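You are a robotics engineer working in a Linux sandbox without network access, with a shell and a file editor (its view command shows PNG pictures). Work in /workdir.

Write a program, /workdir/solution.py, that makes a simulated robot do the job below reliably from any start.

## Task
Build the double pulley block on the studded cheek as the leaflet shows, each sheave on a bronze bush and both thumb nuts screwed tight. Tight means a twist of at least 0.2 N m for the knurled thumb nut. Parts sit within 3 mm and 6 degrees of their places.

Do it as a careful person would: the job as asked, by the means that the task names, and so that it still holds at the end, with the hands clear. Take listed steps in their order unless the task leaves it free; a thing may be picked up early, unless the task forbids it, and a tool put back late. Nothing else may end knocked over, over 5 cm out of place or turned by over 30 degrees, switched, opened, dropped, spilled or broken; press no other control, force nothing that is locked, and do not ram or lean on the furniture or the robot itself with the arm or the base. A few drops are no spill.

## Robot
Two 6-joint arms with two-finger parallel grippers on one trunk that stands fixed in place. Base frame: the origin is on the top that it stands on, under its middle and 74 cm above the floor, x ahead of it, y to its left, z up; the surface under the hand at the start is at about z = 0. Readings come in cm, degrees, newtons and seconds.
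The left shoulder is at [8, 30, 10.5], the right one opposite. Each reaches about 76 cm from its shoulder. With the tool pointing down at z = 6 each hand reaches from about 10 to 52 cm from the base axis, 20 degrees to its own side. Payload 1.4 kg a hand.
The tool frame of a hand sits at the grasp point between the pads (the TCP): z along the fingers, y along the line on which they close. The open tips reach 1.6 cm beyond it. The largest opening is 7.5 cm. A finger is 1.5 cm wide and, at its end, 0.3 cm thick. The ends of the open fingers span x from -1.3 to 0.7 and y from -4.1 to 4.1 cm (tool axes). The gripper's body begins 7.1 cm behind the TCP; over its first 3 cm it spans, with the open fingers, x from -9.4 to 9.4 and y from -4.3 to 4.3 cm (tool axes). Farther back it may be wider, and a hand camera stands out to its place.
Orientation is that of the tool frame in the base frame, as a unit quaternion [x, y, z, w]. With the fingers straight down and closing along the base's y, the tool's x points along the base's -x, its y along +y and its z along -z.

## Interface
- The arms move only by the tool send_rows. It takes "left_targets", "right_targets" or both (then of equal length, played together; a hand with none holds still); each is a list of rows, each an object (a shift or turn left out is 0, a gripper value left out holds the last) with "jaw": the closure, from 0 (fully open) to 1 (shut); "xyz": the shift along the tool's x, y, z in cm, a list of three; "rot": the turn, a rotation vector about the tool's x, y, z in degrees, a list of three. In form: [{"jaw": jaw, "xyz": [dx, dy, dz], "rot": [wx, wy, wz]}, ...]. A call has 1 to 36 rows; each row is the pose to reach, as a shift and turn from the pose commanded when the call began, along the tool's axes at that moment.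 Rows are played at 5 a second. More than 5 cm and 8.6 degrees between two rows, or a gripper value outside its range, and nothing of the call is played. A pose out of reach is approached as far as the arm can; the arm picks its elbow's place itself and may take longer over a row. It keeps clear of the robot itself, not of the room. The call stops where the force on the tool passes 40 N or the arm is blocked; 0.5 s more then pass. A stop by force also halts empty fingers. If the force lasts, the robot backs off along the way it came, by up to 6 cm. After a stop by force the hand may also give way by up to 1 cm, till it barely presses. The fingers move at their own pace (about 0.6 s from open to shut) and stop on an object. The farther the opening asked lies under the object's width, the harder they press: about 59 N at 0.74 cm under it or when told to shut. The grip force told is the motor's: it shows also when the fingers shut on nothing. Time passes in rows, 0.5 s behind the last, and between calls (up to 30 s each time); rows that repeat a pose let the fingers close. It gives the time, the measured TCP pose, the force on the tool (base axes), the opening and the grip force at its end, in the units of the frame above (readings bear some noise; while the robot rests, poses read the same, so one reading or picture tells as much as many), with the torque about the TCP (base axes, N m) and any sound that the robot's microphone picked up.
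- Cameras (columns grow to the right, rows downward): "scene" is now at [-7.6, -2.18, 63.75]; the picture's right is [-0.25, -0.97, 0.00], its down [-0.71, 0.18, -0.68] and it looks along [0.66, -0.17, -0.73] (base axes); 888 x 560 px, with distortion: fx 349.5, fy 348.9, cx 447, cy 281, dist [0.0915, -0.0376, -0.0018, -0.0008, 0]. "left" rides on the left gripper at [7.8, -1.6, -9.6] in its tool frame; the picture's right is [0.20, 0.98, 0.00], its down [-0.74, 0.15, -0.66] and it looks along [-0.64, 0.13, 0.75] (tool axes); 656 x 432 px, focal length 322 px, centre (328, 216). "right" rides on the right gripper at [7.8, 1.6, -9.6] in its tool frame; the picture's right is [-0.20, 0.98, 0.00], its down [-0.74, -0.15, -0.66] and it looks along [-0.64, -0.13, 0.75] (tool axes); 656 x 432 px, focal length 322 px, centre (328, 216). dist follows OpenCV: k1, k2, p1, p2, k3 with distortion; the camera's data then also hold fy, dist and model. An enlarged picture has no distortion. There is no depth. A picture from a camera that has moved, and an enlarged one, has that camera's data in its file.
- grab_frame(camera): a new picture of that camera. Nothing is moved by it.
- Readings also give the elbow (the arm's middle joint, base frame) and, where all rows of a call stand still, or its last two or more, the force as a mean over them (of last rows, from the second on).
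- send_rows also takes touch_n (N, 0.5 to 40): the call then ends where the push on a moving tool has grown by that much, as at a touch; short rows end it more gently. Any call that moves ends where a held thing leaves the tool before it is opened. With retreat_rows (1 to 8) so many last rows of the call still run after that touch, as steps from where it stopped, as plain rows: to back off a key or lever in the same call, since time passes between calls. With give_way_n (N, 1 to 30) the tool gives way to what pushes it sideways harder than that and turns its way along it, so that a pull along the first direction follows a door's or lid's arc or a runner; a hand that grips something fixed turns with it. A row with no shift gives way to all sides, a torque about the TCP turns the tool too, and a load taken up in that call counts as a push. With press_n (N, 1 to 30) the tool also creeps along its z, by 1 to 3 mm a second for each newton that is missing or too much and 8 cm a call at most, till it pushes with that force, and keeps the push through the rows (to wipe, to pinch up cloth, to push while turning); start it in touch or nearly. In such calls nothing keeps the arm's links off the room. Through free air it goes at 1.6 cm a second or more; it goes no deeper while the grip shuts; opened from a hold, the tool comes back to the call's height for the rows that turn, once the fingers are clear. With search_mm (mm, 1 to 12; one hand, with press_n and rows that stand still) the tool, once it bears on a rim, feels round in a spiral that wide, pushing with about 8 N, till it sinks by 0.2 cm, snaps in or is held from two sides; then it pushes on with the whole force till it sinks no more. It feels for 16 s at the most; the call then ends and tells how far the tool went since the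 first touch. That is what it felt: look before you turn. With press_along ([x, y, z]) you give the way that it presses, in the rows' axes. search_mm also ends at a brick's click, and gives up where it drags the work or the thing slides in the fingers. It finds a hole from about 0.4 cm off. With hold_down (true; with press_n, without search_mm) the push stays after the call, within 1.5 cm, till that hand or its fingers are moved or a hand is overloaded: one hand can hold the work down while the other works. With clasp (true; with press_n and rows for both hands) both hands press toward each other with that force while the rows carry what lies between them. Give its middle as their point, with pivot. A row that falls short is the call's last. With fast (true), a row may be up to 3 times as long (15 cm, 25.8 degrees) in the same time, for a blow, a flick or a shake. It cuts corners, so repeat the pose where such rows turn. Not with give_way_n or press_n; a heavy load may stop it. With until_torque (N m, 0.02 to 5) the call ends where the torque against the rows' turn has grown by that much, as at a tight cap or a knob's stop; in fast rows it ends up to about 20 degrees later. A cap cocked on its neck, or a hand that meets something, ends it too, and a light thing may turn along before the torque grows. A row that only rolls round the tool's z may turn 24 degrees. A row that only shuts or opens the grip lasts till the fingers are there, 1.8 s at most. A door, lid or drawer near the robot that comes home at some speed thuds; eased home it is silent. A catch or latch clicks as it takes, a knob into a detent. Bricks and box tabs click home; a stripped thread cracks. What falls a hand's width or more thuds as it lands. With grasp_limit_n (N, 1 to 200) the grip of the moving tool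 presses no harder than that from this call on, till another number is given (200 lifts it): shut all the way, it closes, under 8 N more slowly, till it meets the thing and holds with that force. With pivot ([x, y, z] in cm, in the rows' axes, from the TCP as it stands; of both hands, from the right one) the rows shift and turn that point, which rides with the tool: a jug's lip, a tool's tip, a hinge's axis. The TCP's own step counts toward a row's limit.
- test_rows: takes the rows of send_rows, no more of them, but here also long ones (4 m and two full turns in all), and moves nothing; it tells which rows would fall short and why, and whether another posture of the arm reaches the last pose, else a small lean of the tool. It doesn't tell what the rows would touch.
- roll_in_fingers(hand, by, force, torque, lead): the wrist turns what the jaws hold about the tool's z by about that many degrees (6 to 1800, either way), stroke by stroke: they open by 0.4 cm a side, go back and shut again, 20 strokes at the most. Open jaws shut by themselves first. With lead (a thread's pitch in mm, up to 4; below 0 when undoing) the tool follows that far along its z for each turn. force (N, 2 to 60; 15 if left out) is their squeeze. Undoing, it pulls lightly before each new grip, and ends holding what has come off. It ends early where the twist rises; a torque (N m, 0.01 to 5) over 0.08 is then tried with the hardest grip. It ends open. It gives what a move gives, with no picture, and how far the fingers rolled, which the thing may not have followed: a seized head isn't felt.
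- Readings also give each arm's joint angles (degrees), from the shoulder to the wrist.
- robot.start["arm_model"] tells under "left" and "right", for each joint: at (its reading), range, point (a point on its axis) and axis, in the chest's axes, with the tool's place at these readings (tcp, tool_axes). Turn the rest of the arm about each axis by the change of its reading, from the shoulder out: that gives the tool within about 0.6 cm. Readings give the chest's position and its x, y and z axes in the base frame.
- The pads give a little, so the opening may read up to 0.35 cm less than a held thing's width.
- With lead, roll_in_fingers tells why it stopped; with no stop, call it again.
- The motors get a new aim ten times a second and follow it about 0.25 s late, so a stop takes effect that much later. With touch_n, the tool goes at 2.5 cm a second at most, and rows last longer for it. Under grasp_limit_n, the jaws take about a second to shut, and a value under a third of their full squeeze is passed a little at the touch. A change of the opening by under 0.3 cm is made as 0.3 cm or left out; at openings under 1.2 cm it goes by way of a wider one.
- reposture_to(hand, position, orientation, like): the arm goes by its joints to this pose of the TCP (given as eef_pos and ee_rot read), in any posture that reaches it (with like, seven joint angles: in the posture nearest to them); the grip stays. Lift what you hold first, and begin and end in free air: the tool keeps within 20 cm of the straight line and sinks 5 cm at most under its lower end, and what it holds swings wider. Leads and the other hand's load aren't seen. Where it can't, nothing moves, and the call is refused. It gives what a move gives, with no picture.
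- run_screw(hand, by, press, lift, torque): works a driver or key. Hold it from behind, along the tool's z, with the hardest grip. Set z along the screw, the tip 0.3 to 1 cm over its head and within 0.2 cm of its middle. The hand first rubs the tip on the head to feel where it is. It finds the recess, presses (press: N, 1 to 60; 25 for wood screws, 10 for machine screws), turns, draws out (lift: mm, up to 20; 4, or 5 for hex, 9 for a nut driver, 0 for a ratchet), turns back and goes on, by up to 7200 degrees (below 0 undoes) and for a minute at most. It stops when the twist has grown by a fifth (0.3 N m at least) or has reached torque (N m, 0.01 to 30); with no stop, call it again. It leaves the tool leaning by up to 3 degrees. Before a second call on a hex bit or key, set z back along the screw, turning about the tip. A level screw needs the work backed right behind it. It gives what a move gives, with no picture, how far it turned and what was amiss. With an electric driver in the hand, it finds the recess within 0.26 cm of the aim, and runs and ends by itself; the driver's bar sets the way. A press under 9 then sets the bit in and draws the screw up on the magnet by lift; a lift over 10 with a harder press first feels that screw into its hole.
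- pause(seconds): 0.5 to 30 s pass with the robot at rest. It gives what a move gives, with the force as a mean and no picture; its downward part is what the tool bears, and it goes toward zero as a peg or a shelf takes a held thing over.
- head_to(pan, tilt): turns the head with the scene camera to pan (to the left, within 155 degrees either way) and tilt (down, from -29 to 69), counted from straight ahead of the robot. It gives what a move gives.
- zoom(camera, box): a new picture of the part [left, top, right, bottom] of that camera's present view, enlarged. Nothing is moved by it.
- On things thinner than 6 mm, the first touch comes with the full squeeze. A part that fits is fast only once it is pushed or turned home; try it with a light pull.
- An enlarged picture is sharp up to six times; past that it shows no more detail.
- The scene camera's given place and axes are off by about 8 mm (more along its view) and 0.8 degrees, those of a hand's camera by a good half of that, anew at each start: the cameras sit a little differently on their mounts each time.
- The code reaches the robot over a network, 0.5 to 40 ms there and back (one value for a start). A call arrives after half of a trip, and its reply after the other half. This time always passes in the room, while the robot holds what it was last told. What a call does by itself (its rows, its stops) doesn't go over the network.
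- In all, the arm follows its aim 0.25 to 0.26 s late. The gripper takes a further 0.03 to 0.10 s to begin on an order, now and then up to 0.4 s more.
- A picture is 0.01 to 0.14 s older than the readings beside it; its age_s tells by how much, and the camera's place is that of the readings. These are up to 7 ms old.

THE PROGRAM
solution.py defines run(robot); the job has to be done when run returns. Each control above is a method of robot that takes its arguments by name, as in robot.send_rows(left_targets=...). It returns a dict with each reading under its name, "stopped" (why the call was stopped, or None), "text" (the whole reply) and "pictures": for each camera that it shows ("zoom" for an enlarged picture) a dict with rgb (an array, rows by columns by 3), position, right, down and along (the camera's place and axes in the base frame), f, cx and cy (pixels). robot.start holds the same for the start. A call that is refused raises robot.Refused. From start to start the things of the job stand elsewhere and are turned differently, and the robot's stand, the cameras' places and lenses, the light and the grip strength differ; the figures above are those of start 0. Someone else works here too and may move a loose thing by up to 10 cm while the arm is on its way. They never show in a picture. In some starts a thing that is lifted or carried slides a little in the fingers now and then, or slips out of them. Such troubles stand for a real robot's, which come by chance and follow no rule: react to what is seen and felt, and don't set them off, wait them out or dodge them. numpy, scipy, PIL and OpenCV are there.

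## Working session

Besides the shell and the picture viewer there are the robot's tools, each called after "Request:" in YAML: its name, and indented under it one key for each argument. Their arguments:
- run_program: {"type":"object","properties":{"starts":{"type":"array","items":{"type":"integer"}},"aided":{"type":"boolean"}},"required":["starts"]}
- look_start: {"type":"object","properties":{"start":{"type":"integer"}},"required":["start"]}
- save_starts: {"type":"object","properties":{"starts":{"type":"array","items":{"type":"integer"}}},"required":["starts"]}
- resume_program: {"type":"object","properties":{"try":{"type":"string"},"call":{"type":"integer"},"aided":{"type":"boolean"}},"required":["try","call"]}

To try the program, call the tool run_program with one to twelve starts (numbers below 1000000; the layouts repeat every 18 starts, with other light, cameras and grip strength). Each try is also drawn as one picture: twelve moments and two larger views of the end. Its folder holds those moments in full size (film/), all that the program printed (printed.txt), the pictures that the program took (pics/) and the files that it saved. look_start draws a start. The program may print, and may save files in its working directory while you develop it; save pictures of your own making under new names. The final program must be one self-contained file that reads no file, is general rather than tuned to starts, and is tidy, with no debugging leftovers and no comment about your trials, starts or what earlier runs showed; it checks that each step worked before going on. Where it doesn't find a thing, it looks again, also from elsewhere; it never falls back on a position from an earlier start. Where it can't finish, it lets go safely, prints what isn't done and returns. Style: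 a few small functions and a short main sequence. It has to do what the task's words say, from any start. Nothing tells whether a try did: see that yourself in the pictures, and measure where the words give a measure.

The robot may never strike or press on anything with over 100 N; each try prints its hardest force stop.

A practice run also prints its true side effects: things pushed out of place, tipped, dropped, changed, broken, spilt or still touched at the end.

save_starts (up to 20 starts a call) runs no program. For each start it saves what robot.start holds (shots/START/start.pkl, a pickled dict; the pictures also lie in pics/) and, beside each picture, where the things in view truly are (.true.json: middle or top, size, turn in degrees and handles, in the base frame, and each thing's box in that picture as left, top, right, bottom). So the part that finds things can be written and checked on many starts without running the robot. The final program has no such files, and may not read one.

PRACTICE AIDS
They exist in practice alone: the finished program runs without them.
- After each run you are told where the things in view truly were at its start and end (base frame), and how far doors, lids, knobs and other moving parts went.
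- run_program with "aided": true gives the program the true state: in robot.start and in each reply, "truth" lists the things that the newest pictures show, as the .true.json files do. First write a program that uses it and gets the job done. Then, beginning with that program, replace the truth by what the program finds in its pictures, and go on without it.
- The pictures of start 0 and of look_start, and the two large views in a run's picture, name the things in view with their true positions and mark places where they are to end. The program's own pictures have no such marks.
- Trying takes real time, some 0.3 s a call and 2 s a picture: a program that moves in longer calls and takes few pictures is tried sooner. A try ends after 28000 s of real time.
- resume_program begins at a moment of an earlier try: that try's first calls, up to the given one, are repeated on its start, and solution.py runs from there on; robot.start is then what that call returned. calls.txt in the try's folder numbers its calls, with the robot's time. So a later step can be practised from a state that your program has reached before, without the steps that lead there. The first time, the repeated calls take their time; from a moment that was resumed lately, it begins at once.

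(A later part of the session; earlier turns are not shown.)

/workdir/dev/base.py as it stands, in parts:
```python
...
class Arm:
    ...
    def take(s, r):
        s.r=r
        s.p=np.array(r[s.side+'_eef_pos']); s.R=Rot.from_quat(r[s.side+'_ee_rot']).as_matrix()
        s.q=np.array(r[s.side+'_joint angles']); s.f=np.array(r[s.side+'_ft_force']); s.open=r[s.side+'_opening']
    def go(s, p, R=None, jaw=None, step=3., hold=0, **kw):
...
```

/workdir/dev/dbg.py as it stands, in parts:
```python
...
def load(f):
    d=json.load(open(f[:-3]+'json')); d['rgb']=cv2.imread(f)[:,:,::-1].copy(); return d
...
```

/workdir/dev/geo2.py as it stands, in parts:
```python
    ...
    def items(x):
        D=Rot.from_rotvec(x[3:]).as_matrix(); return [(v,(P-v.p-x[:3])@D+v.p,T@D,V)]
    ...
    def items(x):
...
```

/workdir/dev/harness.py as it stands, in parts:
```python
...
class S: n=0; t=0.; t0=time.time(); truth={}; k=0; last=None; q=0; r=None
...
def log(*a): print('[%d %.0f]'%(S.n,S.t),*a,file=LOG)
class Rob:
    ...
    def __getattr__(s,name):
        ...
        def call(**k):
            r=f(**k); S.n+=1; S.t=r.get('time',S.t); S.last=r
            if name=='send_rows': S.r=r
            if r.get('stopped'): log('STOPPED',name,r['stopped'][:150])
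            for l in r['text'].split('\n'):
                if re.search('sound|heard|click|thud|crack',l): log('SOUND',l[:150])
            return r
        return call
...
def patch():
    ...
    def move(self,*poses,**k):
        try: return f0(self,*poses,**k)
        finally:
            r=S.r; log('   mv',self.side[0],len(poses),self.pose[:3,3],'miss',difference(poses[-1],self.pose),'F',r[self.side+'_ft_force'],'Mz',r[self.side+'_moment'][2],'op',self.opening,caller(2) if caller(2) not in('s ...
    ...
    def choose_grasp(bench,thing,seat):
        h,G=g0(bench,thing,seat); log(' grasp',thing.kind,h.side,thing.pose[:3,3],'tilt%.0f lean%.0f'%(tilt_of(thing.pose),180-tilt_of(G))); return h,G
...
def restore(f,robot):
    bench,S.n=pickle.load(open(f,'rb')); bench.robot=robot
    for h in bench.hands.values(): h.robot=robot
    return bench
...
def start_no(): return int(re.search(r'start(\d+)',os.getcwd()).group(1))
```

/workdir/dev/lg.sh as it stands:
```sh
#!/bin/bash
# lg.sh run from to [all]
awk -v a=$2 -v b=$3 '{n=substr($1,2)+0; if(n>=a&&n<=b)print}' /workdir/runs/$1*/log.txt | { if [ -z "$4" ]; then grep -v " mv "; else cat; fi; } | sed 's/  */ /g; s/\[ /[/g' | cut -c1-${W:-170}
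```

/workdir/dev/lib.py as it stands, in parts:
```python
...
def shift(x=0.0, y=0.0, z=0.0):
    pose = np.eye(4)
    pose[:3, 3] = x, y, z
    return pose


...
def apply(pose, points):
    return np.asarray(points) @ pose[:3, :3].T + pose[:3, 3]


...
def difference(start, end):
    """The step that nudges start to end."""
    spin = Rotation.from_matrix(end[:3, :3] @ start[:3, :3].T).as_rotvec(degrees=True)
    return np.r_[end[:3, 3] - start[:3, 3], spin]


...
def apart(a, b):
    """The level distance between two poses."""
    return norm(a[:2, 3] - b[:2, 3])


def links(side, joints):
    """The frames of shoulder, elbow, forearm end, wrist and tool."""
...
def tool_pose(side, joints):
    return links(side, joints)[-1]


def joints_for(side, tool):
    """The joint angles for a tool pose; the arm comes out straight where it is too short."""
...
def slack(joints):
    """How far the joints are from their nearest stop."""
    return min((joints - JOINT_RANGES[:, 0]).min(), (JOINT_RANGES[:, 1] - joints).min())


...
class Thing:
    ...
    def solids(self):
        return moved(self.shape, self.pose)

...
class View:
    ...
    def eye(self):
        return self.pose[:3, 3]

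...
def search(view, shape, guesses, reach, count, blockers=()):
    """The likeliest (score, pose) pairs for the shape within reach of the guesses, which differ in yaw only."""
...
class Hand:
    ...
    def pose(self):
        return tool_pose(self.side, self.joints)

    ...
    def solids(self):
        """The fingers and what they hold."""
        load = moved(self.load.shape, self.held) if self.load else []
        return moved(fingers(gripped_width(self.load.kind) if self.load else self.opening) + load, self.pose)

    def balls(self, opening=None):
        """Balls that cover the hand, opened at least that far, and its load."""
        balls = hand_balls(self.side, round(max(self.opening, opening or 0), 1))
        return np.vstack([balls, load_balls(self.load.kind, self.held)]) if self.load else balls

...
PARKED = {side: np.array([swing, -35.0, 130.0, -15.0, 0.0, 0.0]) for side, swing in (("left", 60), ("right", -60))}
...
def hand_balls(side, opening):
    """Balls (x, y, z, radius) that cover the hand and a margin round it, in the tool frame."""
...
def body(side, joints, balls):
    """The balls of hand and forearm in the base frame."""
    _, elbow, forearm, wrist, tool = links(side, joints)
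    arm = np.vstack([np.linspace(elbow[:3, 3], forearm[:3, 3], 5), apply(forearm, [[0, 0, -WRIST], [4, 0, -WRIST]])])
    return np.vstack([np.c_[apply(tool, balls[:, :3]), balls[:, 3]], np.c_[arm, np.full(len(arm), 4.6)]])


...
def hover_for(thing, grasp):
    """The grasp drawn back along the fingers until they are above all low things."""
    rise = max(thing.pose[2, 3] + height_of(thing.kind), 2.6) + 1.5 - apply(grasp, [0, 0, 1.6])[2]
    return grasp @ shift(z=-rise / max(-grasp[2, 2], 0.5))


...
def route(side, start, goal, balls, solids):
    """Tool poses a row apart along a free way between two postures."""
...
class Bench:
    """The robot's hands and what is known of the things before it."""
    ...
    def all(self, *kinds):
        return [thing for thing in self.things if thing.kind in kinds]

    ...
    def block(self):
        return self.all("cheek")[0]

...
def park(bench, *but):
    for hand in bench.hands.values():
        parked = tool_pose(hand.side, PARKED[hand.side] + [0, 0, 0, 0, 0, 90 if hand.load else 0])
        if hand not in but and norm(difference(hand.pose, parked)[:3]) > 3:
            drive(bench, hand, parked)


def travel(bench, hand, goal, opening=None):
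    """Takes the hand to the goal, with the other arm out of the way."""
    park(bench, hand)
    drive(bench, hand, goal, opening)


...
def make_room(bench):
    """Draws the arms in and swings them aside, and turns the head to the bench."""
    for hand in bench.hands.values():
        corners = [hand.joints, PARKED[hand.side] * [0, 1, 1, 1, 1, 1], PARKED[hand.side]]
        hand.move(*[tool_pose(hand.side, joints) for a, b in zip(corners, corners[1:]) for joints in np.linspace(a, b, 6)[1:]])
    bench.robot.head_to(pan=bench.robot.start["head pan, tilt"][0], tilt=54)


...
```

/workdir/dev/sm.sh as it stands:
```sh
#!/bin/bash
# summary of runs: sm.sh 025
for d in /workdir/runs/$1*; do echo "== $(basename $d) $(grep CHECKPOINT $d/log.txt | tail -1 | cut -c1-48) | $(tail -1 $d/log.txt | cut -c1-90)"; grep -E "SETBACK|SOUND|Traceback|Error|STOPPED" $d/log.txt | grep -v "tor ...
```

Request:
run_program:
  starts: [0,1,7,9,14,17]
  aided: true

```text
start 0: the program ran to its end; ended at 1304 s after 880 calls; force stops 0; side effects: none; picture: runs/025_start0/film.png
truly, at the start (base frame, cm): studded cheek middle [29.1, -0.1, 3.9], turned 178.0 degrees; hook plate middle [31.5, -37.9, 2.2], turned -90.0 degrees; top cheek middle [40.7, -35.3, 2.2], turned -90.0 degrees; bronze bush middle [19.9, -7.0, 0.9], turned 19.0 degrees; rope sheave middle [38.5, -13.8, 0.8], turned -9.0 degrees; steel spacer middle [51.5, -24.3, 0.9], turned -141.0 degrees; steel spacer middle [25.6, 9.7, 0.9], turned 48.0 degrees; bronze bush middle [51.7, 5.1, 0.9], turned 147.0 degrees; rope sheave middle [42.2, 29.6, 0.8], turned -131.0 degrees; steel spacer middle [42.1, 3.0, 0.9], turned -108.0 degrees; steel spacer middle [36.2, -7.0, 0.9], turned 90.0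 degrees; thick washer middle [46.5, -7.0, 2.3], turned -90.0 degrees; thick washer middle [47.1, -10.9, 0.9], turned -89.0 degrees; knurled thumb nut middle [20.9, -14.1, 0.6], turned -69.0 degrees; knurled thumb nut middle [42.5, -23.1, 0.6], turned 21.0 degrees; pulley leaflet middle [65.8, -8.9, 13.3], turned -90.0 degrees
truly, at the end (base frame, cm): studded cheek middle [37.1, 0.7, 3.9], turned 24.0 degrees; hook plate middle [34.1, -0.7, 3.0], turned -156.0 degrees; top cheek middle [37.2, 0.7, 5.6], turned -156.0 degrees; bronze bush middle [37.1, 0.7, 4.3], turned -159.0 degrees; rope sheave middle [37.1, 0.7, 4.2], turned 72.0 degrees; steel spacer middle [32.8, -1.3, 4.3], turned 55.0 degrees; steel spacer middle [32.8, -1.2, 1.7], turned -120.0 degrees; thick washer middle [32.8, -1.2, 6.1], turned -31.0 degrees; thick washer middle [41.4, 2.7, 6.1], turned 64.0 degrees; knurled thumb nut middle [32.8, -1.2, 6.8], turned 21.0 degrees; knurled thumb nut middle [41.4, 2.7, 7.6], turned -90.0 degrees
[483] Setback: the washer does not go on
[657] Setback: the nut is not in the fingers
[660] Setback: the left arm did not get there (None)
[780] Setback: the cheek is not where it was
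[816] Setback: the cheek is not where it was
[847] Setback: the cheek is not where it was
[878] Setback: the cheek is not where it was
[880] Not done: tightening a nut, tightening a nut

start 1: the program ran to its end; ended at 790 s after 588 calls; force stops 11, the hardest at 40 N; side effects: none; picture: runs/025_start1/film.png
truly, at the start (base frame, cm): studded cheek middle [22.5, 2.5, 3.9], turned 141.0 degrees; hook plate middle [56.7, -39.5, 2.2], turned -42.0 degrees; top cheek middle [60.8, -31.5, 2.2], turned -45.0 degrees; bronze bush middle [27.8, -36.1, 0.9], turned 125.0 degrees; rope sheave middle [45.3, -26.0, 0.8], turned 39.0 degrees; steel spacer middle [31.5, -5.8, 0.9], turned 103.0 degrees; steel spacer middle [16.7, -4.6, 0.9], turned 2.0 degrees; bronze bush middle [31.0, -22.6, 0.9], turned 89.0 degrees; rope sheave middle [12.9, 15.2, 0.8], turned -90.0 degrees; steel spacer middle [8.8, -3.0, 0.9], turned -99.0 degrees; steel spacer middle [24.5, -9.8, 0.9], turned 132.0 degrees; thick washer middle [44.9, -7.4, 2.3], turned -45.0 degrees; thick washer middle [49.1, -11.7, 2.3], turned -45.0 degrees; knurled thumb nut middle [36.2, -16.3, 0.6], turned 76.0 degrees; knurled thumb nut middle [61.4, -22.0, 0.6], turned 27.0 degrees; pulley leaflet middle [62.3, 0.8, 13.3], turned -41.0 degrees
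truly, at the end (base frame, cm): studded cheek middle [22.5, 2.6, 3.9], turned 142.0 degrees; hook plate middle [19.8, 4.8, 3.0], turned 141.0 degrees; top cheek middle [22.4, 2.6, 5.6], turned 142.0 degrees; rope sheave middle [22.5, 2.6, 4.2], turned 169.0 degrees; rope sheave middle [22.4, 2.7, 1.6], turned -8.0 degrees; thick washer middle [26.2, -0.3, 6.1], turned -72.0 degrees; thick washer middle [18.8, 5.5, 6.1], turned 94.0 degrees; knurled thumb nut middle [26.2, -0.3, 7.6], turned 120.0 degrees; knurled thumb nut middle [61.4, -22.0, 0.6], turned 27.0 degrees; pulley leaflet middle [62.3, 0.8, 13.3], turned -41.0 degrees
[538] Setback: the right arm did not get there (stopped in row 26 (right hand): the force on the tool passed its limit at 40 N (the readings are from after the stop); the commanded pose is now the measured one)
[541] Setback: the right arm did not get there (stopped in row 5 (right hand): the force on the tool passed its limit at 40 N (the readings are from after the stop); the commanded pose is now the measured one)
[580] Setback: the nut is not where it was
[582] Setback: the right arm did not get there (stopped in row 4 (right hand): the force on the tool passed its limit at 40 N (the readings are from after the stop); the commanded pose is now the measured one)
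[584] Setback: the right arm did not get there (stopped in row 4 (right hand): the force on the tool passed its limit at 40 N (the readings are from after the stop); the commanded pose is now the measured one)
[586] Setback: the right arm did not get there (stopped in row 4 (right hand): the force on the tool passed its limit at 40 N (the readings are from after the stop); the commanded pose is now the measured one)
[588] Not done: putting on a nut, tightening a nut, tightening a nut

start 7: the program ran to its end; ended at 990 s after 636 calls; force stops 0; side effects: none; picture: runs/025_start7/film.png
truly, at the start (base frame, cm): studded cheek middle [44.6, -39.0, 3.9], turned -63.0 degrees; hook plate middle [56.2, -32.8, 2.2], turned -45.0 degrees; top cheek middle [60.8, -24.5, 2.2], turned -45.0 degrees; bronze bush middle [60.9, -15.3, 0.9], turned -79.0 degrees; rope sheave middle [37.1, -9.4, 0.8], turned -88.0 degrees; steel spacer middle [38.0, 9.0, 0.9], turned 34.0 degrees; steel spacer middle [27.3, -10.2, 0.9], turned 90.0 degrees; bronze bush middle [35.0, -16.3, 0.9], turned -28.0 degrees; rope sheave middle [26.1, -1.2, 0.8], turned -29.0 degrees; steel spacer middle [17.1, 15.0, 0.9], turned -155.0 degrees; steel spacer middle [21.7, 15.5, 0.9], turned -42.0 degrees; thick washer middle [44.9, -0.4, 2.3], turned -45.0 degrees; thick washer middle [48.5, -3.3, 1.6], turned -39.0 degrees; knurled thumb nut middle [23.3, -21.3, 0.6], turned 93.0 degrees; knurled thumb nut middle [44.4, -14.3, 0.6], turned -137.0 degrees; pulley leaflet middle [56.7, 15.0, 13.3], turned -44.0 degrees
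truly, at the end (base frame, cm): studded cheek middle [18.5, 2.9, 3.9], turned 85.0 degrees; hook plate middle [18.7, 6.3, 3.0], turned 85.0 degrees; top cheek middle [18.5, 2.9, 5.6], turned 85.0 degrees; rope sheave middle [18.5, 2.8, 4.2], turned -53.0 degrees; steel spacer middle [18.1, -1.7, 4.3], turned -29.0 degrees; rope sheave middle [18.5, 2.9, 1.6], turned 6.0 degrees; steel spacer middle [18.9, 7.6, 4.3], turned 109.0 degrees; thick washer middle [18.9, 7.6, 6.1], turned 154.0 degrees; thick washer middle [18.1, -1.7, 6.1], turned -54.0 degrees; knurled thumb nut middle [18.9, 7.6, 6.8], turned 42.0 degrees; knurled thumb nut middle [18.1, -1.8, 7.6], turned -92.0 degrees; pulley leaflet middle [56.7, 15.0, 13.3], turned -44.0 degrees
[128] Setback: the spacer is not where it was
failed ~~~~~~~~~~~~~^^^^^^^^^^^^^^^^^^^^^^^^^^^^^^^^^^^^^
                           dtype=dtype, casting=casting)
                           ^^^^^^^^^^^^^^^^^^^^^^^^^^^^^
numpy._core._exceptions._ArrayMemoryError: Unable to allocate 15.6 GiB for an array with shape (26455, 26455, 3) and data type float64

start 9: the program ran to its end; ended at 778 s after 599 calls; force stops 0; side effects: none; picture: runs/025_start9/film.png
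truly, at the start (base frame, cm): studded cheek middle [34.3, -42.4, 3.9], turned -81.0 degrees; hook plate middle [56.2, -47.0, 2.2], turned -45.0 degrees; top cheek middle [60.0, -39.3, 2.2], turned -41.0 degrees; bronze bush middle [22.4, -1.5, 0.9], turned 148.0 degrees; rope sheave middle [29.6, -27.1, 0.8], turned -72.0 degrees; steel spacer middle [37.3, -12.4, 0.9], turned 139.0 degrees; steel spacer middle [46.4, -6.9, 0.9], turned -71.0 degrees; bronze bush middle [32.7, -7.5, 0.9], turned 177.0 degrees; rope sheave middle [11.3, 4.5, 0.8], turned -46.0 degrees; steel spacer middle [20.7, -18.9, 0.9], turned 86.0 degrees; steel spacer middle [32.0, -2.1, 0.9], turned 131.0 degrees; thick washer middle [46.6, -15.3, 0.9], turned -42.0 degrees; thick washer middle [49.1, -18.7, 2.3], turned -45.0 degrees; knurled thumb nut middle [72.5, -30.7, 0.6], turned 103.0 degrees; knurled thumb nut middle [45.7, -24.7, 0.6], turned 170.0 degrees; pulley leaflet middle [58.7, -1.1, 13.3], turned -46.0 degrees
truly, at the end (base frame, cm): studded cheek middle [18.0, -9.5, 3.9], turned 15.0 degrees; hook plate middle [21.3, -8.6, 3.0], turned 15.0 degrees; top cheek middle [18.0, -9.5, 5.6], turned 14.0 degrees; thick washer middle [22.4, -8.3, 6.1], turned 43.0 degrees; thick washer middle [13.5, -10.7, 6.1], turned -70.0 degrees; knurled thumb nut middle [77.8, -27.3, 0.6], turned 106.0 degrees; knurled thumb nut middle [22.5, -8.3, 7.6], turned -147.0 degrees
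[490] Setback: there is no way to grip the nut
[515] Setback: there is no way to grip the nut
[536] Setback: there is no way to grip the nut
[557] Setback: there is no way to grip the nut
[578] Setback: there is no way to grip the nut
[599] Setback: there is no way to grip the nut
[599] Not done: putting on a nut, tightening a nut, tightening a nut

start 14: the program ran to its end; ended at 686 s after 464 calls; force stops 0; side effects: none; picture: runs/025_start14/film.png
truly, at the start (base frame, cm): studded cheek middle [3.3, -51.5, 3.9], turned 156.0 degrees; hook plate middle [27.6, -62.9, 2.2], turned -93.0 degrees; top cheek middle [35.7, -60.3, 2.2], turned -90.0 degrees; bronze bush middle [39.9, -19.8, 0.9], turned 167.0 degrees; rope sheave middle [13.8, -39.7, 0.8], turned -28.0 degrees; steel spacer middle [21.0, -19.6, 0.9], turned -21.0 degrees; steel spacer middle [15.8, -17.8, 0.9], turned 103.0 degrees; bronze bush middle [14.1, -13.4, 0.9], turned 77.0 degrees; rope sheave middle [54.3, -11.6, 0.8], turned 11.0 degrees; steel spacer middle [42.6, 3.1, 0.9], turned 176.0 degrees; steel spacer middle [33.6, -9.9, 0.9], turned 131.0 degrees; thick washer middle [41.7, -33.4, 1.6], turned -107.0 degrees; thick washer middle [41.5, -38.0, 2.3], turned -90.0 degrees; knurled thumb nut middle [20.0, -57.8, 0.6], turned 180.0 degrees; knurled thumb nut middle [34.4, -45.7, 0.6], turned 44.0 degrees; pulley leaflet middle [60.7, -42.5, 13.3], turned -89.0 degrees
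truly, at the end (base frame, cm): studded cheek middle [18.7, -1.0, 3.9], turned -86.0 degrees; hook plate middle [27.6, -62.9, 2.2], turned -93.0 degrees; top cheek middle [35.7, -60.3, 2.2], turned -90.0 degrees; bronze bush middle [39.9, -19.8, 0.9], turned 167.0 degrees; rope sheave middle [13.8, -39.7, 0.8], turned -28.0 degrees; steel spacer middle [21.0, -19.6, 0.9], turned -21.0 degrees; steel spacer middle [15.8, -17.8, 0.9], turned 103.0 degrees; bronze bush middle [18.6, -1.0, 1.7], turned 162.0 degrees; rope sheave middle [18.6, -1.0, 1.6], turned 85.0 degrees; steel spacer middle [42.6, 3.1, 0.9], turned 176.0 degrees; steel spacer middle [33.6, -9.9, 0.9], turned 131.0 degrees; thick washer middle [41.7, -33.4, 1.6], turned -107.0 degrees; thick washer middle [41.5, -38.0, 2.3], turned -90.0 degrees; knurled thumb nut middle [20.0, -57.8, 0.6], turned 180.0 degrees; knurled thumb nut middle [34.4, -45.7, 0.6], turned 44.0 degrees
[325] Setback: the spacer is not where it was
[352] Setback: the spacer is not where it was
[379] Setback: the spacer is not where it was
[407] Setback: the spacer is not where it was
[434] Setback: the spacer is not where it was
[461] Setback: the spacer is not where it was
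[464] Not done: putting on a spacer, putting on a spacer, putting on a hook plate, putting on a bush, putting on a sheave, putting on a spacer, putting on a spacer, putting on a top cheek, putting on a washer, putting on a washer, putting on a nut, putting on a nut, tightening a nut, tightening a nut

start 17: the program ran to its end; ended at 1735 s after 1154 calls; force stops 0; side effects: none; picture: runs/025_start17/film.png
truly, at the start (base frame, cm): studded cheek middle [37.4, -37.1, 3.9], turned 153.0 degrees; hook plate middle [52.6, -29.3, 2.2], turned -45.0 degrees; top cheek middle [57.3, -20.9, 2.2], turned -45.0 degrees; bronze bush middle [24.4, -8.3, 0.9], turned 54.0 degrees; rope sheave middle [11.2, -0.9, 0.8], turned 27.0 degrees; steel spacer middle [4.5, 12.2, 0.9], turned -81.0 degrees; steel spacer middle [6.4, 3.6, 0.9], turned 161.0 degrees; bronze bush middle [32.2, 11.2, 0.9], turned -45.0 degrees; rope sheave middle [32.4, -9.0, 0.8], turned -26.0 degrees; steel spacer middle [22.1, -0.4, 0.9], turned 83.0 degrees; steel spacer middle [21.8, 13.0, 0.9], turned -91.0 degrees; thick washer middle [41.4, 3.2, 2.3], turned -45.0 degrees; thick washer middle [45.6, -1.1, 2.3], turned -45.0 degrees; knurled thumb nut middle [31.6, 3.0, 0.6], turned -70.0 degrees; knurled thumb nut middle [16.1, -15.8, 0.6], turned 143.0 degrees; pulley leaflet middle [57.9, 13.2, 13.3], turned -44.0 degrees
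truly, at the end (base frame, cm): studded cheek middle [17.4, 8.6, 3.9], turned 133.0 degrees; hook plate middle [19.7, 6.2, 3.0], turned -47.0 degrees; top cheek middle [17.3, 8.6, 5.6], turned 133.0 degrees; rope sheave middle [17.4, 8.6, 1.6], turned 9.0 degrees; bronze bush middle [17.4, 8.6, 4.3], turned -145.0 degrees; rope sheave middle [17.4, 8.5, 4.2], turned -93.0 degrees; thick washer middle [14.1, 12.1, 6.1], turned 129.0 degrees; knurled thumb nut middle [20.6, 5.2, 6.8], turned -126.0 degrees; knurled thumb nut middle [14.1, 12.0, 6.8], turned 11.0 degrees
[79] Setback: the bush is not where it was
[265] Setback: there is no free way for the arm
[455] Setback: the left arm did not get there (None)
[572] Setback: the left arm did not get there (None)
[598] Setback: the left arm did not get there (None)
[723] Setback: the right arm did not get there (None)
[1044] Setback: the left arm did not get there (None)
[1046] Setback: the left arm did not get there (None)
[1088] Setback: the left arm did not get there (None)
[1154] The block is built and both nuts are tight.
```

```bash
cd /workdir
dev/sm.sh 025_start17; grep -A14 Traceback runs/025_start7/log.txt | grep -E "File|Error" | cut -c1-120; grep -h -A40 Traceback runs/025_start7/log.txt | grep "lib.py" | cut -c1-100; dev/lg.sh 025_start7 628 640 | cut -c1-120
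```

```text
== 025_start17 [883 1291] CHECKPOINT 18 real 1617 cpu 387 [ 0.1 | [1154 1735] PRINT The block is built and both nuts are tight.
[79 162] the bush is not where it was < add_part pick sight
[265 385] there is no free way for the arm < add_part put_on travel drive route
[455 639] the left arm did not get there (None) < add_part pick travel drive
[572 804] the left arm did not get there (None) < add_part pick travel drive
[598 832] the left arm did not get there (None) < add_part pick travel drive
[723 993] the right arm did not get there (None) < add_part pick travel drive
[1044 1564] the left arm did not get there (None) < tighten clear_hands park drive
[1046 1569] the left arm did not get there (None) < clear_hands park drive
[1088 1630] the left arm did not get there (None) < tighten drive
  File "/workdir/dev/harness.py", line 129, in full
  File "/workdir/dev/lib.py", line 1389, in run
  File "/workdir/dev/lib.py", line 1389, in <lambda>
  File "/workdir/dev/harness.py", line 103, in attempt
  File "/workdir/dev/lib.py", line 1379, in attempt
  File "/workdir/dev/lib.py", line 1389, in run
  File "/workdir/dev/lib.py", line 1389, in <lambda>
  File "/workdir/dev/lib.py", line 1379, in attempt
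  File "/workdir/dev/lib.py", line 1324, in tighten
  File "/workdir/dev/lib.py", line 1296, in steady
  File "/workdir/dev/lib.py", line 883, in sight
  File "/workdir/dev/lib.py", line 876, in locate
  File "/workdir/dev/lib.py", line 477, in search
  File "/workdir/dev/lib.py", line 452, in edge_maps
[628 961] seat nut q0.64 dz -0.10
[633 981] CHECKPOINT 18 real 1141 cpu 229 [-0. -1.1 0.8 -0. 2.9 1.1] [-0. 0.5 -1.2 3.1 -0.3 -1.3]
[633 981] STEP 18 tightening a nut
[633 981] plan right 100 -100 lean75 [-21. -34. 166. -92. -66. -38.]
[636 990] see l cheek q0.00 [0. 0. 0. 0. 0. 0.] z0.08 tilt0.5 true[-0.62 -1.05] 
[636 990] Traceback (most recent call last):
```

```bash
cd /workdir; grep -h "REL" runs/025*/log.txt | grep glance | sed 's/.*REL//' | awk '{k=$2; n[k]++; x[k]+=$3; y[k]+=$4; z[k]+=$5; xx[k]+=$3*$3; yy[k]+=$4*$4} END{for(k in n) printf "%s n=%d mean %.2f %.2f %.2f rms %.2f %.2f\n",k,n[k],x[k]/n[k],y[k]/n[k],z[k]/n[k],sqrt(xx[k]/n[k]),sqrt(yy[k]/n[k])}'; for d in runs/025*; do awk '/STEP/{if(s)printf "%s:%d/%d ",s,g,h; s=$4; g=0;h=0} /glance/{g++} /hold/{h++} END{print ""}' $d/log.txt; done; dev/lg.sh 025_start17 446 456 all | tail -5 | cut -c1-130;  dev/lg.sh 025_start17 570 572 all | tail -3| cut -c1-130; dev/lg.sh 025_start17 722 723 all | tail -3| cut -c1-130; dev/lg.sh 025_start17 1042 1046 all | cut -c1-130
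```

```text
spacer n=27 mean -0.00 -0.01 -0.02 rms 0.07 0.06
nut n=13 mean 0.09 0.07 -0.02 rms 0.11 0.10
washer n=21 mean -0.23 -0.22 0.26 rms 0.38 0.38
top_cheek n=11 mean 0.10 0.03 -0.06 rms 0.11 0.06
sheave n=21 mean 0.01 0.03 0.00 rms 0.06 0.07
bush n=16 mean 0.00 0.02 -0.03 rms 0.05 0.05
hook_plate n=13 mean -0.01 0.06 0.10 rms 0.09 0.08
1:0/0 2:0/0 3:2/2 4:2/2 5:2/2 6:1/2 7:3/2 8:2/2 9:1/2 10:3/2 11:1/2 12:1/2 13:8/7 14:3/2 15:2/2 16:3/2 
1:0/0 2:0/0 3:3/2 4:2/2 5:1/2 6:1/2 7:1/2 8:2/2 9:4/2 10:1/2 11:3/2 12:5/2 13:1/2 14:3/2 15:1/2 
1:0/1 2:0/0 3:1/2 4:3/3 
1:0/1 2:0/0 3:1/2 4:1/2 5:1/2 6:1/2 7:5/3 8:1/2 9:3/2 10:1/2 11:2/2 12:1/2 13:1/2 14:1/2 15:1/2 16:3/2 17:0/0 
1:0/1 2:0/0 3:1/2 4:1/2 5:2/2 6:1/2 7:1/2 8:1/2 9:1/2 10:1/2 11:1/2 12:3/2 13:1/2 14:1/2 15:1/2 16:1/2 17:0/0 18:0/0 step::0/0 step::0/0 
1:0/1 2:0/0 3:1/2 4:2/2 5:1/2 6:1/2 7:3/3 8:1/2 9:1/2 10:1/2 11:1/2 12:1/2 13:1/2 14:1/2 15:1/2 
[452 624] grasp spacer left [5.67 11.32 0. ] tilt0 lean0
[453 636] mv r 32 [11.95 -39.85 11.62] miss [0.14 0.22 0.08 0.41 -0.17 -0.26] F [1.6, 0.2, 1.8] Mz -0.04 op 2.47 drive
[455 639] mv l 47 [17.01 47.28 6.39] miss [11.24 35.99 0.69 9.8 4.93 -146. ] F [0.7, 2.8, 1.6] Mz -0.07 op 2.98 drive
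[455 639] SETBACK the left arm did not get there (None) < attempt add_part pick travel drive
[456 640] mv l 2 [17.06 47.3 6.35] miss [0.05 0.02 -0.04 0.01 -0.11 -0.01] F [-0.3, 1.6, 0.0] Mz -0.01 op 4.18 clear_hands
[571 803] mv r 35 [11.72 -39.8 11.43] miss [-0.09 0.27 -0.11 1.03 0.17 0.03] F [0.8, -0.2, 1.6] Mz -0.02 op 6.64 drive
[572 804] mv l 35 [13.35 39.34 11.76] miss [-27.87 37.25 6.06 6.72 -5.74 -0.25] F [0.7, 0.2, -0.1] Mz 0.01 op 3.58 drive
[572 804] SETBACK the left arm did not get there (None) < attempt add_part pick travel drive
[722 986] grasp nut right [17.28 -16.83 0. ] tilt0 lean0
[723 993] mv r 22 [12.4 -22.26 10.84] miss [-4.81 -5.35 5.14 0.4 0.07 -1.71] F [2.8, 1.6, 3.2] Mz 0.0 op 3.88 drive
[723 993] SETBACK the right arm did not get there (None) < attempt add_part pick travel drive
[1042 1559] seat nut q0.62 dz -0.10
[1044 1564] mv l 48 [9.68 11.97 19.32] miss [-2.14 -28.1 7.79 1.3 0.49 -143.54] F [-0.3, -1.3, 1.2] Mz -0.05 op 4.2 drive
[1044 1564] SETBACK the left arm did not get there (None) < attempt tighten clear_hands park drive
[1046 1569] mv l 42 [18.2 22. 11.72] miss [6.38 -18.07 0.19 0.51 3.68 -97.79] F [1.2, -2.0, 2.6] Mz 0.03 op 4.2 drive
[1046 1569] SETBACK the left arm did not get there (None) < attempt clear_hands park drive
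```

```bash
cd /workdir; python3 - <<'E'
s=open('/workdir/dev/harness.py').read()
s=s.replace("""                if re.search('sound|heard|click|thud|crack',l): log('SOUND',l[:150])""","""                if re.search('sound|heard|click|thud|crack',l): log('SOUND',l[:150])
                if re.search('short|reach|blocked',l) and name=='send_rows': log('SHORT',l[:330])""")
open('/workdir/dev/harness.py','w').write(s)
E
cat > solution.py <<'E'
import sys; sys.path.insert(0,'/workdir/dev')
from harness import *
def run(robot):
    patch(); robot=Rob(robot); B0=lib.Bench(robot); lib.make_room(B0)
    for cp,kind,side in ((11,'spacer','left'),(13,'washer','left'),(16,'nut','right')):
        B=restore('/workdir/runs/025_start17/cp_%d.pkl'%cp,robot)
        for s,h in B.hands.items(): h.reading=h.aim=B0.hands[s].reading; h.opening=B0.hands[s].opening
        t=min(B.all(kind),key=lambda t:apart(t.pose,B.block.pose)); h,G=lib.choose_grasp(B,t,B.block.pose@STEPS_[cp])
        goal=hover_for(t,t.pose@G); way=lib.route(h.side,h.joints,joints_for(h.side,goal),h.balls(3.6),B.solids())
        log('J',*[joints_for(h.side,w).round() for w in way[::4]])
        try: lib.travel(B,h,goal,3.6)
        except Trouble as e: log('T',e,S.r['text'][:100],S.r[h.side+'_joint angles'])
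        try: lib.park(B)
        except Trouble as e: log('T',e,S.r['text'][:100],S.r[h.side+'_joint angles'])
        B0=B
STEPS_={i:s[1].keywords['seat'] for i,s in enumerate(lib.STEPS) if 3<=i<=16}
E
```

```text
(no output)
```

Request:
run_program:
  starts: [17]
  aided: true

```text
start 17: the program ran to its end; ended at 56 s after 16 calls; force stops 0; side effects: none; picture: runs/026_start17/film.png
truly, at the start (base frame, cm): studded cheek middle [37.4, -37.1, 3.9], turned 153.0 degrees; hook plate middle [52.6, -29.3, 2.2], turned -45.0 degrees; top cheek middle [57.3, -20.9, 2.2], turned -45.0 degrees; bronze bush middle [24.4, -8.3, 0.9], turned 54.0 degrees; rope sheave middle [11.2, -0.9, 0.8], turned 27.0 degrees; steel spacer middle [4.5, 12.2, 0.9], turned -81.0 degrees; steel spacer middle [6.4, 3.6, 0.9], turned 161.0 degrees; bronze bush middle [32.2, 11.2, 0.9], turned -45.0 degrees; rope sheave middle [32.4, -9.0, 0.8], turned -26.0 degrees; steel spacer middle [22.1, -0.4, 0.9], turned 83.0 degrees; steel spacer middle [21.8, 13.0, 0.9], turned -91.0 degrees; thick washer middle [41.4, 3.2, 2.3], turned -45.0 degrees; thick washer middle [45.6, -1.1, 2.3], turned -45.0 degrees; knurled thumb nut middle [31.6, 3.0, 0.6], turned -70.0 degrees; knurled thumb nut middle [16.1, -15.8, 0.6], turned 143.0 degrees; pulley leaflet middle [57.9, 13.2, 13.3], turned -44.0 degrees
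truly, at the end (base frame, cm): studded cheek middle [37.4, -37.1, 3.9], turned 153.0 degrees; hook plate middle [52.6, -29.3, 2.2], turned -45.0 degrees; top cheek middle [57.3, -20.9, 2.2], turned -45.0 degrees; bronze bush middle [24.4, -8.3, 0.9], turned 54.0 degrees; rope sheave middle [11.2, -0.9, 0.8], turned 27.0 degrees; steel spacer middle [4.5, 12.2, 0.9], turned -81.0 degrees; steel spacer middle [6.4, 3.6, 0.9], turned 161.0 degrees; bronze bush middle [32.2, 11.2, 0.9], turned -45.0 degrees; rope sheave middle [32.4, -9.0, 0.8], turned -26.0 degrees; steel spacer middle [22.1, -0.4, 0.9], turned 83.0 degrees; steel spacer middle [21.8, 13.0, 0.9], turned -91.0 degrees; thick washer middle [41.4, 3.2, 2.3], turned -45.0 degrees; thick washer middle [45.6, -1.1, 2.3], turned -45.0 degrees; knurled thumb nut middle [31.6, 3.0, 0.6], turned -70.0 degrees; knurled thumb nut middle [16.1, -15.8, 0.6], turned 143.0 degrees
```

```bash
cd /workdir; W=480 dev/lg.sh 026 0 9999 all | tail -n +3
```

```text
[452 10] grasp spacer left [5.67 11.32 0. ] tilt0 lean0
[452 10] J [60. -36. 129. -17. 1. -1.] [44. -34. 128. -16. 1. -10.] [29. -33. 127. -16. 1. -19.] [13. -31. 127. -15. 1. -28.] [-3. -30. 126. -15. 1. -37.] [-18. -29. 126. -14. 0. -46.] [-34. -27. 125. -14. 0. -55.] [-50. -26. 124. -13. 0. -64.] [-65. -24. 124. -12. 0. -73.] [-81. -23. 123. -12. 0. -82.] [-96. -22. 122. -11. 0. -91.] [-104. -20. 129. -19. -0. -96.]
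[454 23] mv l 47 [5.82 11.39 5.74] miss [0.05 0.1 0.04 0.14 -0.31 -0.29] F [-1.8, -1.0, 1.7] Mz 0.04 op 3.6 drive
[456 33] SHORT left hand out of reach, approached as far as the arm can: row 6 (row 6: the arm would meet the robot's body; short by 0.5 cm and 6.0 degrees)
[456 33] mv l 47 [14.4 38.55 11.56] miss [2.59 -1.51 0.02 0.54 2.76 -30.48] F [0.9, 0.2, 0.7] Mz 0.0 op 3.6 drive
[457 33] SHORT left hand out of reach, approached as far as the arm can: row 1 (row 1: the arm would meet the robot's body; short by 0.6 cm and 8.0 degrees)
[457 33] mv l 1 [14.4 38.55 11.56] miss [2.59 -1.51 0.02 0.54 2.76 -30.48] F [1.6, -1.0, 0.2] Mz -0.05 op 3.6 settle
[458 34] SHORT left hand out of reach, approached as far as the arm can: row 1 (row 1: the arm would meet the robot's body; short by 0.6 cm and 8.0 degrees)
[458 34] mv l 1 [14.4 38.55 11.55] miss [2.59 -1.51 0.01 0.54 2.76 -30.48] F [1.4, 0.3, 0.5] Mz -0.03 op 3.6 settle
[459 35] SHORT left hand out of reach, approached as far as the arm can: row 1 (row 1: the arm would meet the robot's body; short by 0.6 cm and 8.0 degrees)
[459 35] mv l 1 [14.4 38.55 11.55] miss [2.59 -1.51 0.01 0.54 2.76 -30.48] F [1.9, 0.2, 1.0] Mz -0.01 op 3.6 settle
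[460 36] SHORT left hand out of reach, approached as far as the arm can: row 1 (row 1: the arm would meet the robot's body; short by 0.6 cm and 8.0 degrees)
[460 36] mv l 1 [14.4 38.55 11.55] miss [2.59 -1.51 0.01 0.54 2.76 -30.48] F [1.4, 1.1, 0.9] Mz -0.04 op 3.6 settle
[461 36] SHORT left hand out of reach, approached as far as the arm can: row 1 (row 1: the arm would meet the robot's body; short by 0.6 cm and 8.0 degrees)
[461 36] mv l 1 [14.4 38.55 11.55] miss [2.59 -1.51 0.01 0.54 2.76 -30.48] F [1.6, -0.5, 0.8] Mz -0.02 op 3.6 settle
[570 36] grasp washer left [41.3 2.15 2.2 ] tilt0 lean0
[570 36] J [41. -33. 126. -12. 1. -11.] [31. -25. 116. -8. 1. -1.] [19. -15. 107. -7. 0. 13.] [7. -6. 98. -7. 0. 27.] [-5. 4. 89. -6. 0. 41.] [-17. 13. 80. -5. 0. 55.] [-29. 23. 72. -5. 0. 68.] [-32. 35. 63. -8. 0. 72.]
[571 46] mv l 32 [41.14 2.45 5.9 ] miss [-0.08 0.36 0.2 -0.3 -0.14 0.16] F [-6.6, 4.4, -1.4] Mz 0.01 op 3.6 drive
[572 52] SHORT left hand out of reach, approached as far as the arm can: row 26 (row 26: joint 4 at its end (1 is at the shoulder); short by 0.8 cm and 1.0 degrees)
[572 52] mv l 36 [17.24 36.18 18.22] miss [5.42 -3.89 6.68 0.37 -5.45 -5.32] F [1.8, -1.0, 1.0] Mz 0.05 op 3.6 drive
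[572 52] T the left arm did not get there (None) time: 51.6
left_eef_pos: [16.51, 35.33, 17.61]
left_ee_rot: [-0.468, 0.879, 0.008, 0.087]
left_ft_fo [-35.0, -31.9, 0.0, 114.6, 87.4, 89.7, 21.1]
[722 52] grasp nut right [17.28 -16.83 0. ] tilt0 lean0
[722 52] J [-59. -36. 130. -16. -3. -1.] [-43. -33. 128. -16. -3. -1.] [-28. -29. 126. -16. -2. -1.] [-12. -26. 124. -15. -2. -1.] [3. -22. 123. -15. -1. -0.] [19. -19. 121. -15. -1. -0.] [34. -16. 119. -15. -0. 0.] [50. -12. 117. -15. 0. 0.] [50. -10. 129. -29. 0. 0.]
[723 55] SHORT left hand out of reach, approached as far as the arm can: row 5 (row 5: joint 4 at its end (1 is at the shoulder); short by 1.0 cm and 1.0 degrees)
[723 55] mv l 13 [15.26 38.63 18.03] miss [3.45 -1.44 6.49 0.85 -3.16 -3.13] F [1.8, 2.9, 3.3] Mz -0.04 op 3.6 drive
[723 55] T the left arm did not get there (None) time: 54.7
left_eef_pos: [14.6, 37.48, 17.36]
left_ee_rot: [-0.483, 0.872, 0.017, 0.074]
left_ft_for [-59.1, -35.7, 0.0, 130.3, 75.1, 90.3, 0.8]
[724 56] SHORT left hand out of reach, approached as far as the arm can: row 3 (row 3: joint 4 at its end (1 is at the shoulder); short by 0.7 cm and 1.0 degrees)
[724 56] mv l 10 [14.48 39.2 18.01] miss [2.66 -0.87 6.47 1.26 -2.68 -2.46] F [0.2, -1.3, -0.1] Mz 0.06 op 3.6 drive
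[724 56] T the left arm did not get there (None) time: 55.9
left_eef_pos: [13.88, 38.01, 17.34]
left_ee_rot: [-0.488, 0.87, 0.021, 0.073]
left_ft_for [-59.1, -35.7, 0.0, 130.3, 75.1, 90.3, 0.8]
```

```bash
cd /workdir; cat > solution.py <<'E'
import sys; sys.path.insert(0,'/workdir/dev')
from harness import *
def run(robot):
    B=lib.Bench(robot); h=B.hands['left']; rng=np.random.default_rng(start_no()); out=[]
    h.move(h.pose,h.pose,opening=4.2); h.move(shift(z=.01)@h.pose)
    balls=hand_balls('left',4.2)
    while len(out)<900:
        q=rng.uniform([-5,-55,105,0,-70,-115],[5,15,172,0,70,115]); pitch=rng.uniform(-30,60); q[3]=pitch+90-q[1]-q[2]
        if rng.random()<.5: q[4]*=.1
        if slack(q)<3: continue
        T=tool_pose('left',q); b=body('left',q,balls)
        if (b[:,2]-b[:,3]).min()<0: continue
        sh=links('left',q)[0]; p=apply(inv(sh),b[:len(balls),:3]); d=np.hypot(np.hypot(p[:,0],p[:,1]),np.minimum(p[:,2],0))-b[:len(balls),3]
        d2=np.hypot(np.hypot(b[:,0]-6,b[:,1]-30),np.maximum(b[:,2]-10,0))-b[:,3]
        if not 1.5<min(d.min(),d2.min())<8: continue
        s=difference(np.eye(4),inv(h.reading)@T).tolist()
        try: r=robot.test_rows(left_targets=[{'xyz':s[:3],'rot':s[3:]}])['text']
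        except robot.Refused as e: r='refused '+str(e)
        out.append((q,r))
        if len(out)<5: log(q.round(),r[:500])
    pickle.dump(out,open('self.pkl','wb'))
E
```

```text
(no output)
```

Request:
run_program:
  starts: [17]
  aided: true

```text
start 17: the program ran to its end; ended at 29 s after 902 calls; force stops 0; side effects: none; picture: runs/027_start17/film.png
truly, at the start (base frame, cm): studded cheek middle [37.4, -37.1, 3.9], turned 153.0 degrees; hook plate middle [52.6, -29.3, 2.2], turned -45.0 degrees; top cheek middle [57.3, -20.9, 2.2], turned -45.0 degrees; bronze bush middle [24.4, -8.3, 0.9], turned 54.0 degrees; rope sheave middle [11.2, -0.9, 0.8], turned 27.0 degrees; steel spacer middle [4.5, 12.2, 0.9], turned -81.0 degrees; steel spacer middle [6.4, 3.6, 0.9], turned 161.0 degrees; bronze bush middle [32.2, 11.2, 0.9], turned -45.0 degrees; rope sheave middle [32.4, -9.0, 0.8], turned -26.0 degrees; steel spacer middle [22.1, -0.4, 0.9], turned 83.0 degrees; steel spacer middle [21.8, 13.0, 0.9], turned -91.0 degrees; thick washer middle [41.4, 3.2, 2.3], turned -45.0 degrees; thick washer middle [45.6, -1.1, 2.3], turned -45.0 degrees; knurled thumb nut middle [31.6, 3.0, 0.6], turned -70.0 degrees; knurled thumb nut middle [16.1, -15.8, 0.6], turned 143.0 degrees; pulley leaflet middle [57.9, 13.2, 13.3], turned -44.0 degrees
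truly, at the end (base frame, cm): studded cheek middle [37.4, -37.1, 3.9], turned 153.0 degrees; hook plate middle [52.6, -29.3, 2.2], turned -45.0 degrees; top cheek middle [57.3, -20.9, 2.2], turned -45.0 degrees; bronze bush middle [24.4, -8.3, 0.9], turned 54.0 degrees; rope sheave middle [11.2, -0.9, 0.8], turned 27.0 degrees; steel spacer middle [4.5, 12.2, 0.9], turned -81.0 degrees; steel spacer middle [6.4, 3.6, 0.9], turned 161.0 degrees; bronze bush middle [32.2, 11.2, 0.9], turned -45.0 degrees; rope sheave middle [32.4, -9.0, 0.8], turned -26.0 degrees; steel spacer middle [22.1, -0.4, 0.9], turned 83.0 degrees; steel spacer middle [21.8, 13.0, 0.9], turned -91.0 degrees; thick washer middle [41.4, 3.2, 2.3], turned -45.0 degrees; thick washer middle [45.6, -1.1, 2.3], turned -45.0 degrees; knurled thumb nut middle [31.6, 3.0, 0.6], turned -70.0 degrees; knurled thumb nut middle [16.1, -15.8, 0.6], turned 143.0 degrees; pulley leaflet middle [57.9, 13.2, 13.3], turned -44.0 degrees
```

```bash
cd /workdir; cut -c1-420 runs/027_start17/log.txt | head -8; python3 - <<'E'
import pickle,re,collections
o=pickle.load(open('/workdir/runs/027_start17/self.pkl','rb'))
for k,v in collections.Counter(re.sub(r'-?[\d.]+','N',r)[:260] for q,r in o).most_common(7): print(v,k)
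E
```

```text
[0 0] [  1. -16. 153. -27.  48. -35.] every row is in reach
[0 0] [  3. -26. 147. -21. -38. -69.] left hand would fall short: row 1 (row 1: the arm would meet the robot's body; short by 2.7 cm and 10.0 degrees; another posture of the arm reaches the last pose)
[0 0] [  2.  10. 133. -13.   5. -79.] every row is in reach
[0 0] [ -5.  12. 140. -13. -57. -85.] left hand would fall short: row 1 (row 1: the arm would meet the robot's body; short by 5.1 cm and 20.0 degrees; another posture of the arm reaches the last pose)
542 every row is in reach
237 left hand would fall short: row N (row N: the arm would meet the robot's body; short by N cm and N degrees; no clear posture reaches the last pose from here; it does with the tool turned by [N, N, N] degrees about the base axes)
67 left hand would fall short: row N (row N: the arm would meet the robot's body; short by N cm and N degrees; no clear posture reaches the last pose from here)
22 left hand would fall short: row N (row N: joint N at its end (N is at the shoulder); short by N cm and N degrees; another posture of the arm reaches the last pose)
14 left hand would fall short: row N (row N: joint N at its end (N is at the shoulder); short by N cm and N degrees; no clear posture reaches the last pose from here; it does with the tool turned by [N, N, N] degrees about the base axes)
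13 left hand would fall short: row N (row N: the arm would meet the robot's body; short by N cm and N degrees; another posture of the arm reaches the last pose)
5 left hand would fall short: row N (row N: joint N at its end (N is at the shoulder); short by N cm and N degrees; no clear posture reaches the last pose from here)
```

```bash
cd /workdir; cat > dev/t22.py <<'E'
from harness import *
o=pickle.load(open('/workdir/runs/027_start17/self.pkl','rb')); balls=hand_balls('left',4.2); rows=[]
for q,r in o:
    if 'joint' in r: continue
    if 'another posture' in r: continue
    b=body('left',q,balls); sh=links('left',q)[0]; p=apply(inv(sh),b[:len(balls),:3]); R=b[:len(balls),3]
    up=np.hypot(np.hypot(p[:,0],p[:,1]),np.minimum(p[:,2],0))-R
    foot=np.hypot(np.hypot(b[:,0]-6,b[:,1]-30),np.maximum(b[:,2]-10,0))-b[:,3]
    rows.append(('body' in r,up.min(),foot.min(),up.argmin(),q,p[up.argmin()]))
bad=np.array([r[0] for r in rows]); U=np.array([r[1] for r in rows]); F=np.array([r[2] for r in rows]); M=np.minimum(U,F)
for lo in np.arange(1.5,8,.5):
    k=(M>=lo)&(M<lo+.5); print(lo,k.sum(),bad[k].sum(),'| up-limited',(k&(U<F)).sum(),bad[k&(U<F)].sum())
for r in rows:
    if r[0] and min(r[1:3])>5: print(np.round(r[1:3],1),r[3],r[4].round(),r[5].round(1))
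print(len(balls))
q=PARKED['left']
for q in ([60,-35,130,-15,0,0],[60,-35,130,-15,0,-15],[60,-30,122,-15,0,0],[60,-30,122,-15,0,-15],[60,-30,122,-12,0,90]):
    b=body('left',q,balls); sh=links('left',q)[0]; p=apply(inv(sh),b[:len(balls),:3]); R=b[:len(balls),3]
    print(q,(np.hypot(np.hypot(p[:,0],p[:,1]),np.minimum(p[:,2],0))-R).min().round(1),tool_pose('left',q)[:3,3])
E
OMP_NUM_THREADS=1 python3 dev/t22.py | head -50
```

```text
1.5 59 59 | up-limited 51 51
2.0 46 46 | up-limited 45 45
2.5 49 48 | up-limited 47 46
3.0 59 55 | up-limited 56 52
3.5 58 43 | up-limited 55 40
4.0 58 32 | up-limited 56 30
4.5 76 10 | up-limited 75 10
5.0 87 10 | up-limited 85 8
5.5 69 0 | up-limited 67 0
6.0 78 0 | up-limited 77 0
6.5 76 1 | up-limited 76 1
7.0 71 0 | up-limited 71 0
7.5 60 0 | up-limited 58 0
[5.  7.1] 211 [ -1. -36. 135. -29.  42.   3.] [5.9 3.2 3. ]
[5.1 7. ] 211 [ -1. -27. 146. -50.  -0. -18.] [ 5.3  2.2 -3.6]
[6.  5.3] 210 [  0. -25. 160. -62.  62.   6.] [ 2.6  4.5 -5.5]
[5.4 6.2] 211 [ -2. -28. 153. -47. -45.   5.] [ 1.9 -6.8  0.5]
[5.  6.6] 211 [ -2. -54. 132. -14. -67. -51.] [ 5.9 -3.2  2.7]
[5.1 7. ] 211 [ -4. -33. 146. -51.   5. -14.] [ 5.3  1.9 -3.8]
[5. 5.] 210 [  3. -41. 157. -44.  60.  35.] [ 1.7  2.  -6.1]
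[5.6 5.3] 211 [  3. -30. 155. -50. -49. -41.] [ 1.5 -0.8 -7.1]
[6.6 7.3] 210 [ -4. -15. 166. -76. -66.  19.] [ 2.3 -7.6 -1.9]
[5.3 6.6] 211 [ -1. -39. 149. -50. -67. -16.] [ 3.7 -5.8 -1.3]
[5.3 6.9] 211 [ -2. -15. 143. -43. -51. -13.] [ 5.1 -4.7  0.1]
212
[60, -35, 130, -15, 0, 0] 4.0 [11.81 40.07 11.54]
[60, -35, 130, -15, 0, -15] 4.0 [10.9  40.77 11.56]
[60, -30, 122, -15, 0, 0] 6.5 [13.31 42.66 14.1 ]
[60, -30, 122, -15, 0, -15] 6.5 [12.39 43.35 14.13]
[60, -30, 122, -12, 0, 90] 12.3 [18.64 43.1  14.84]
```

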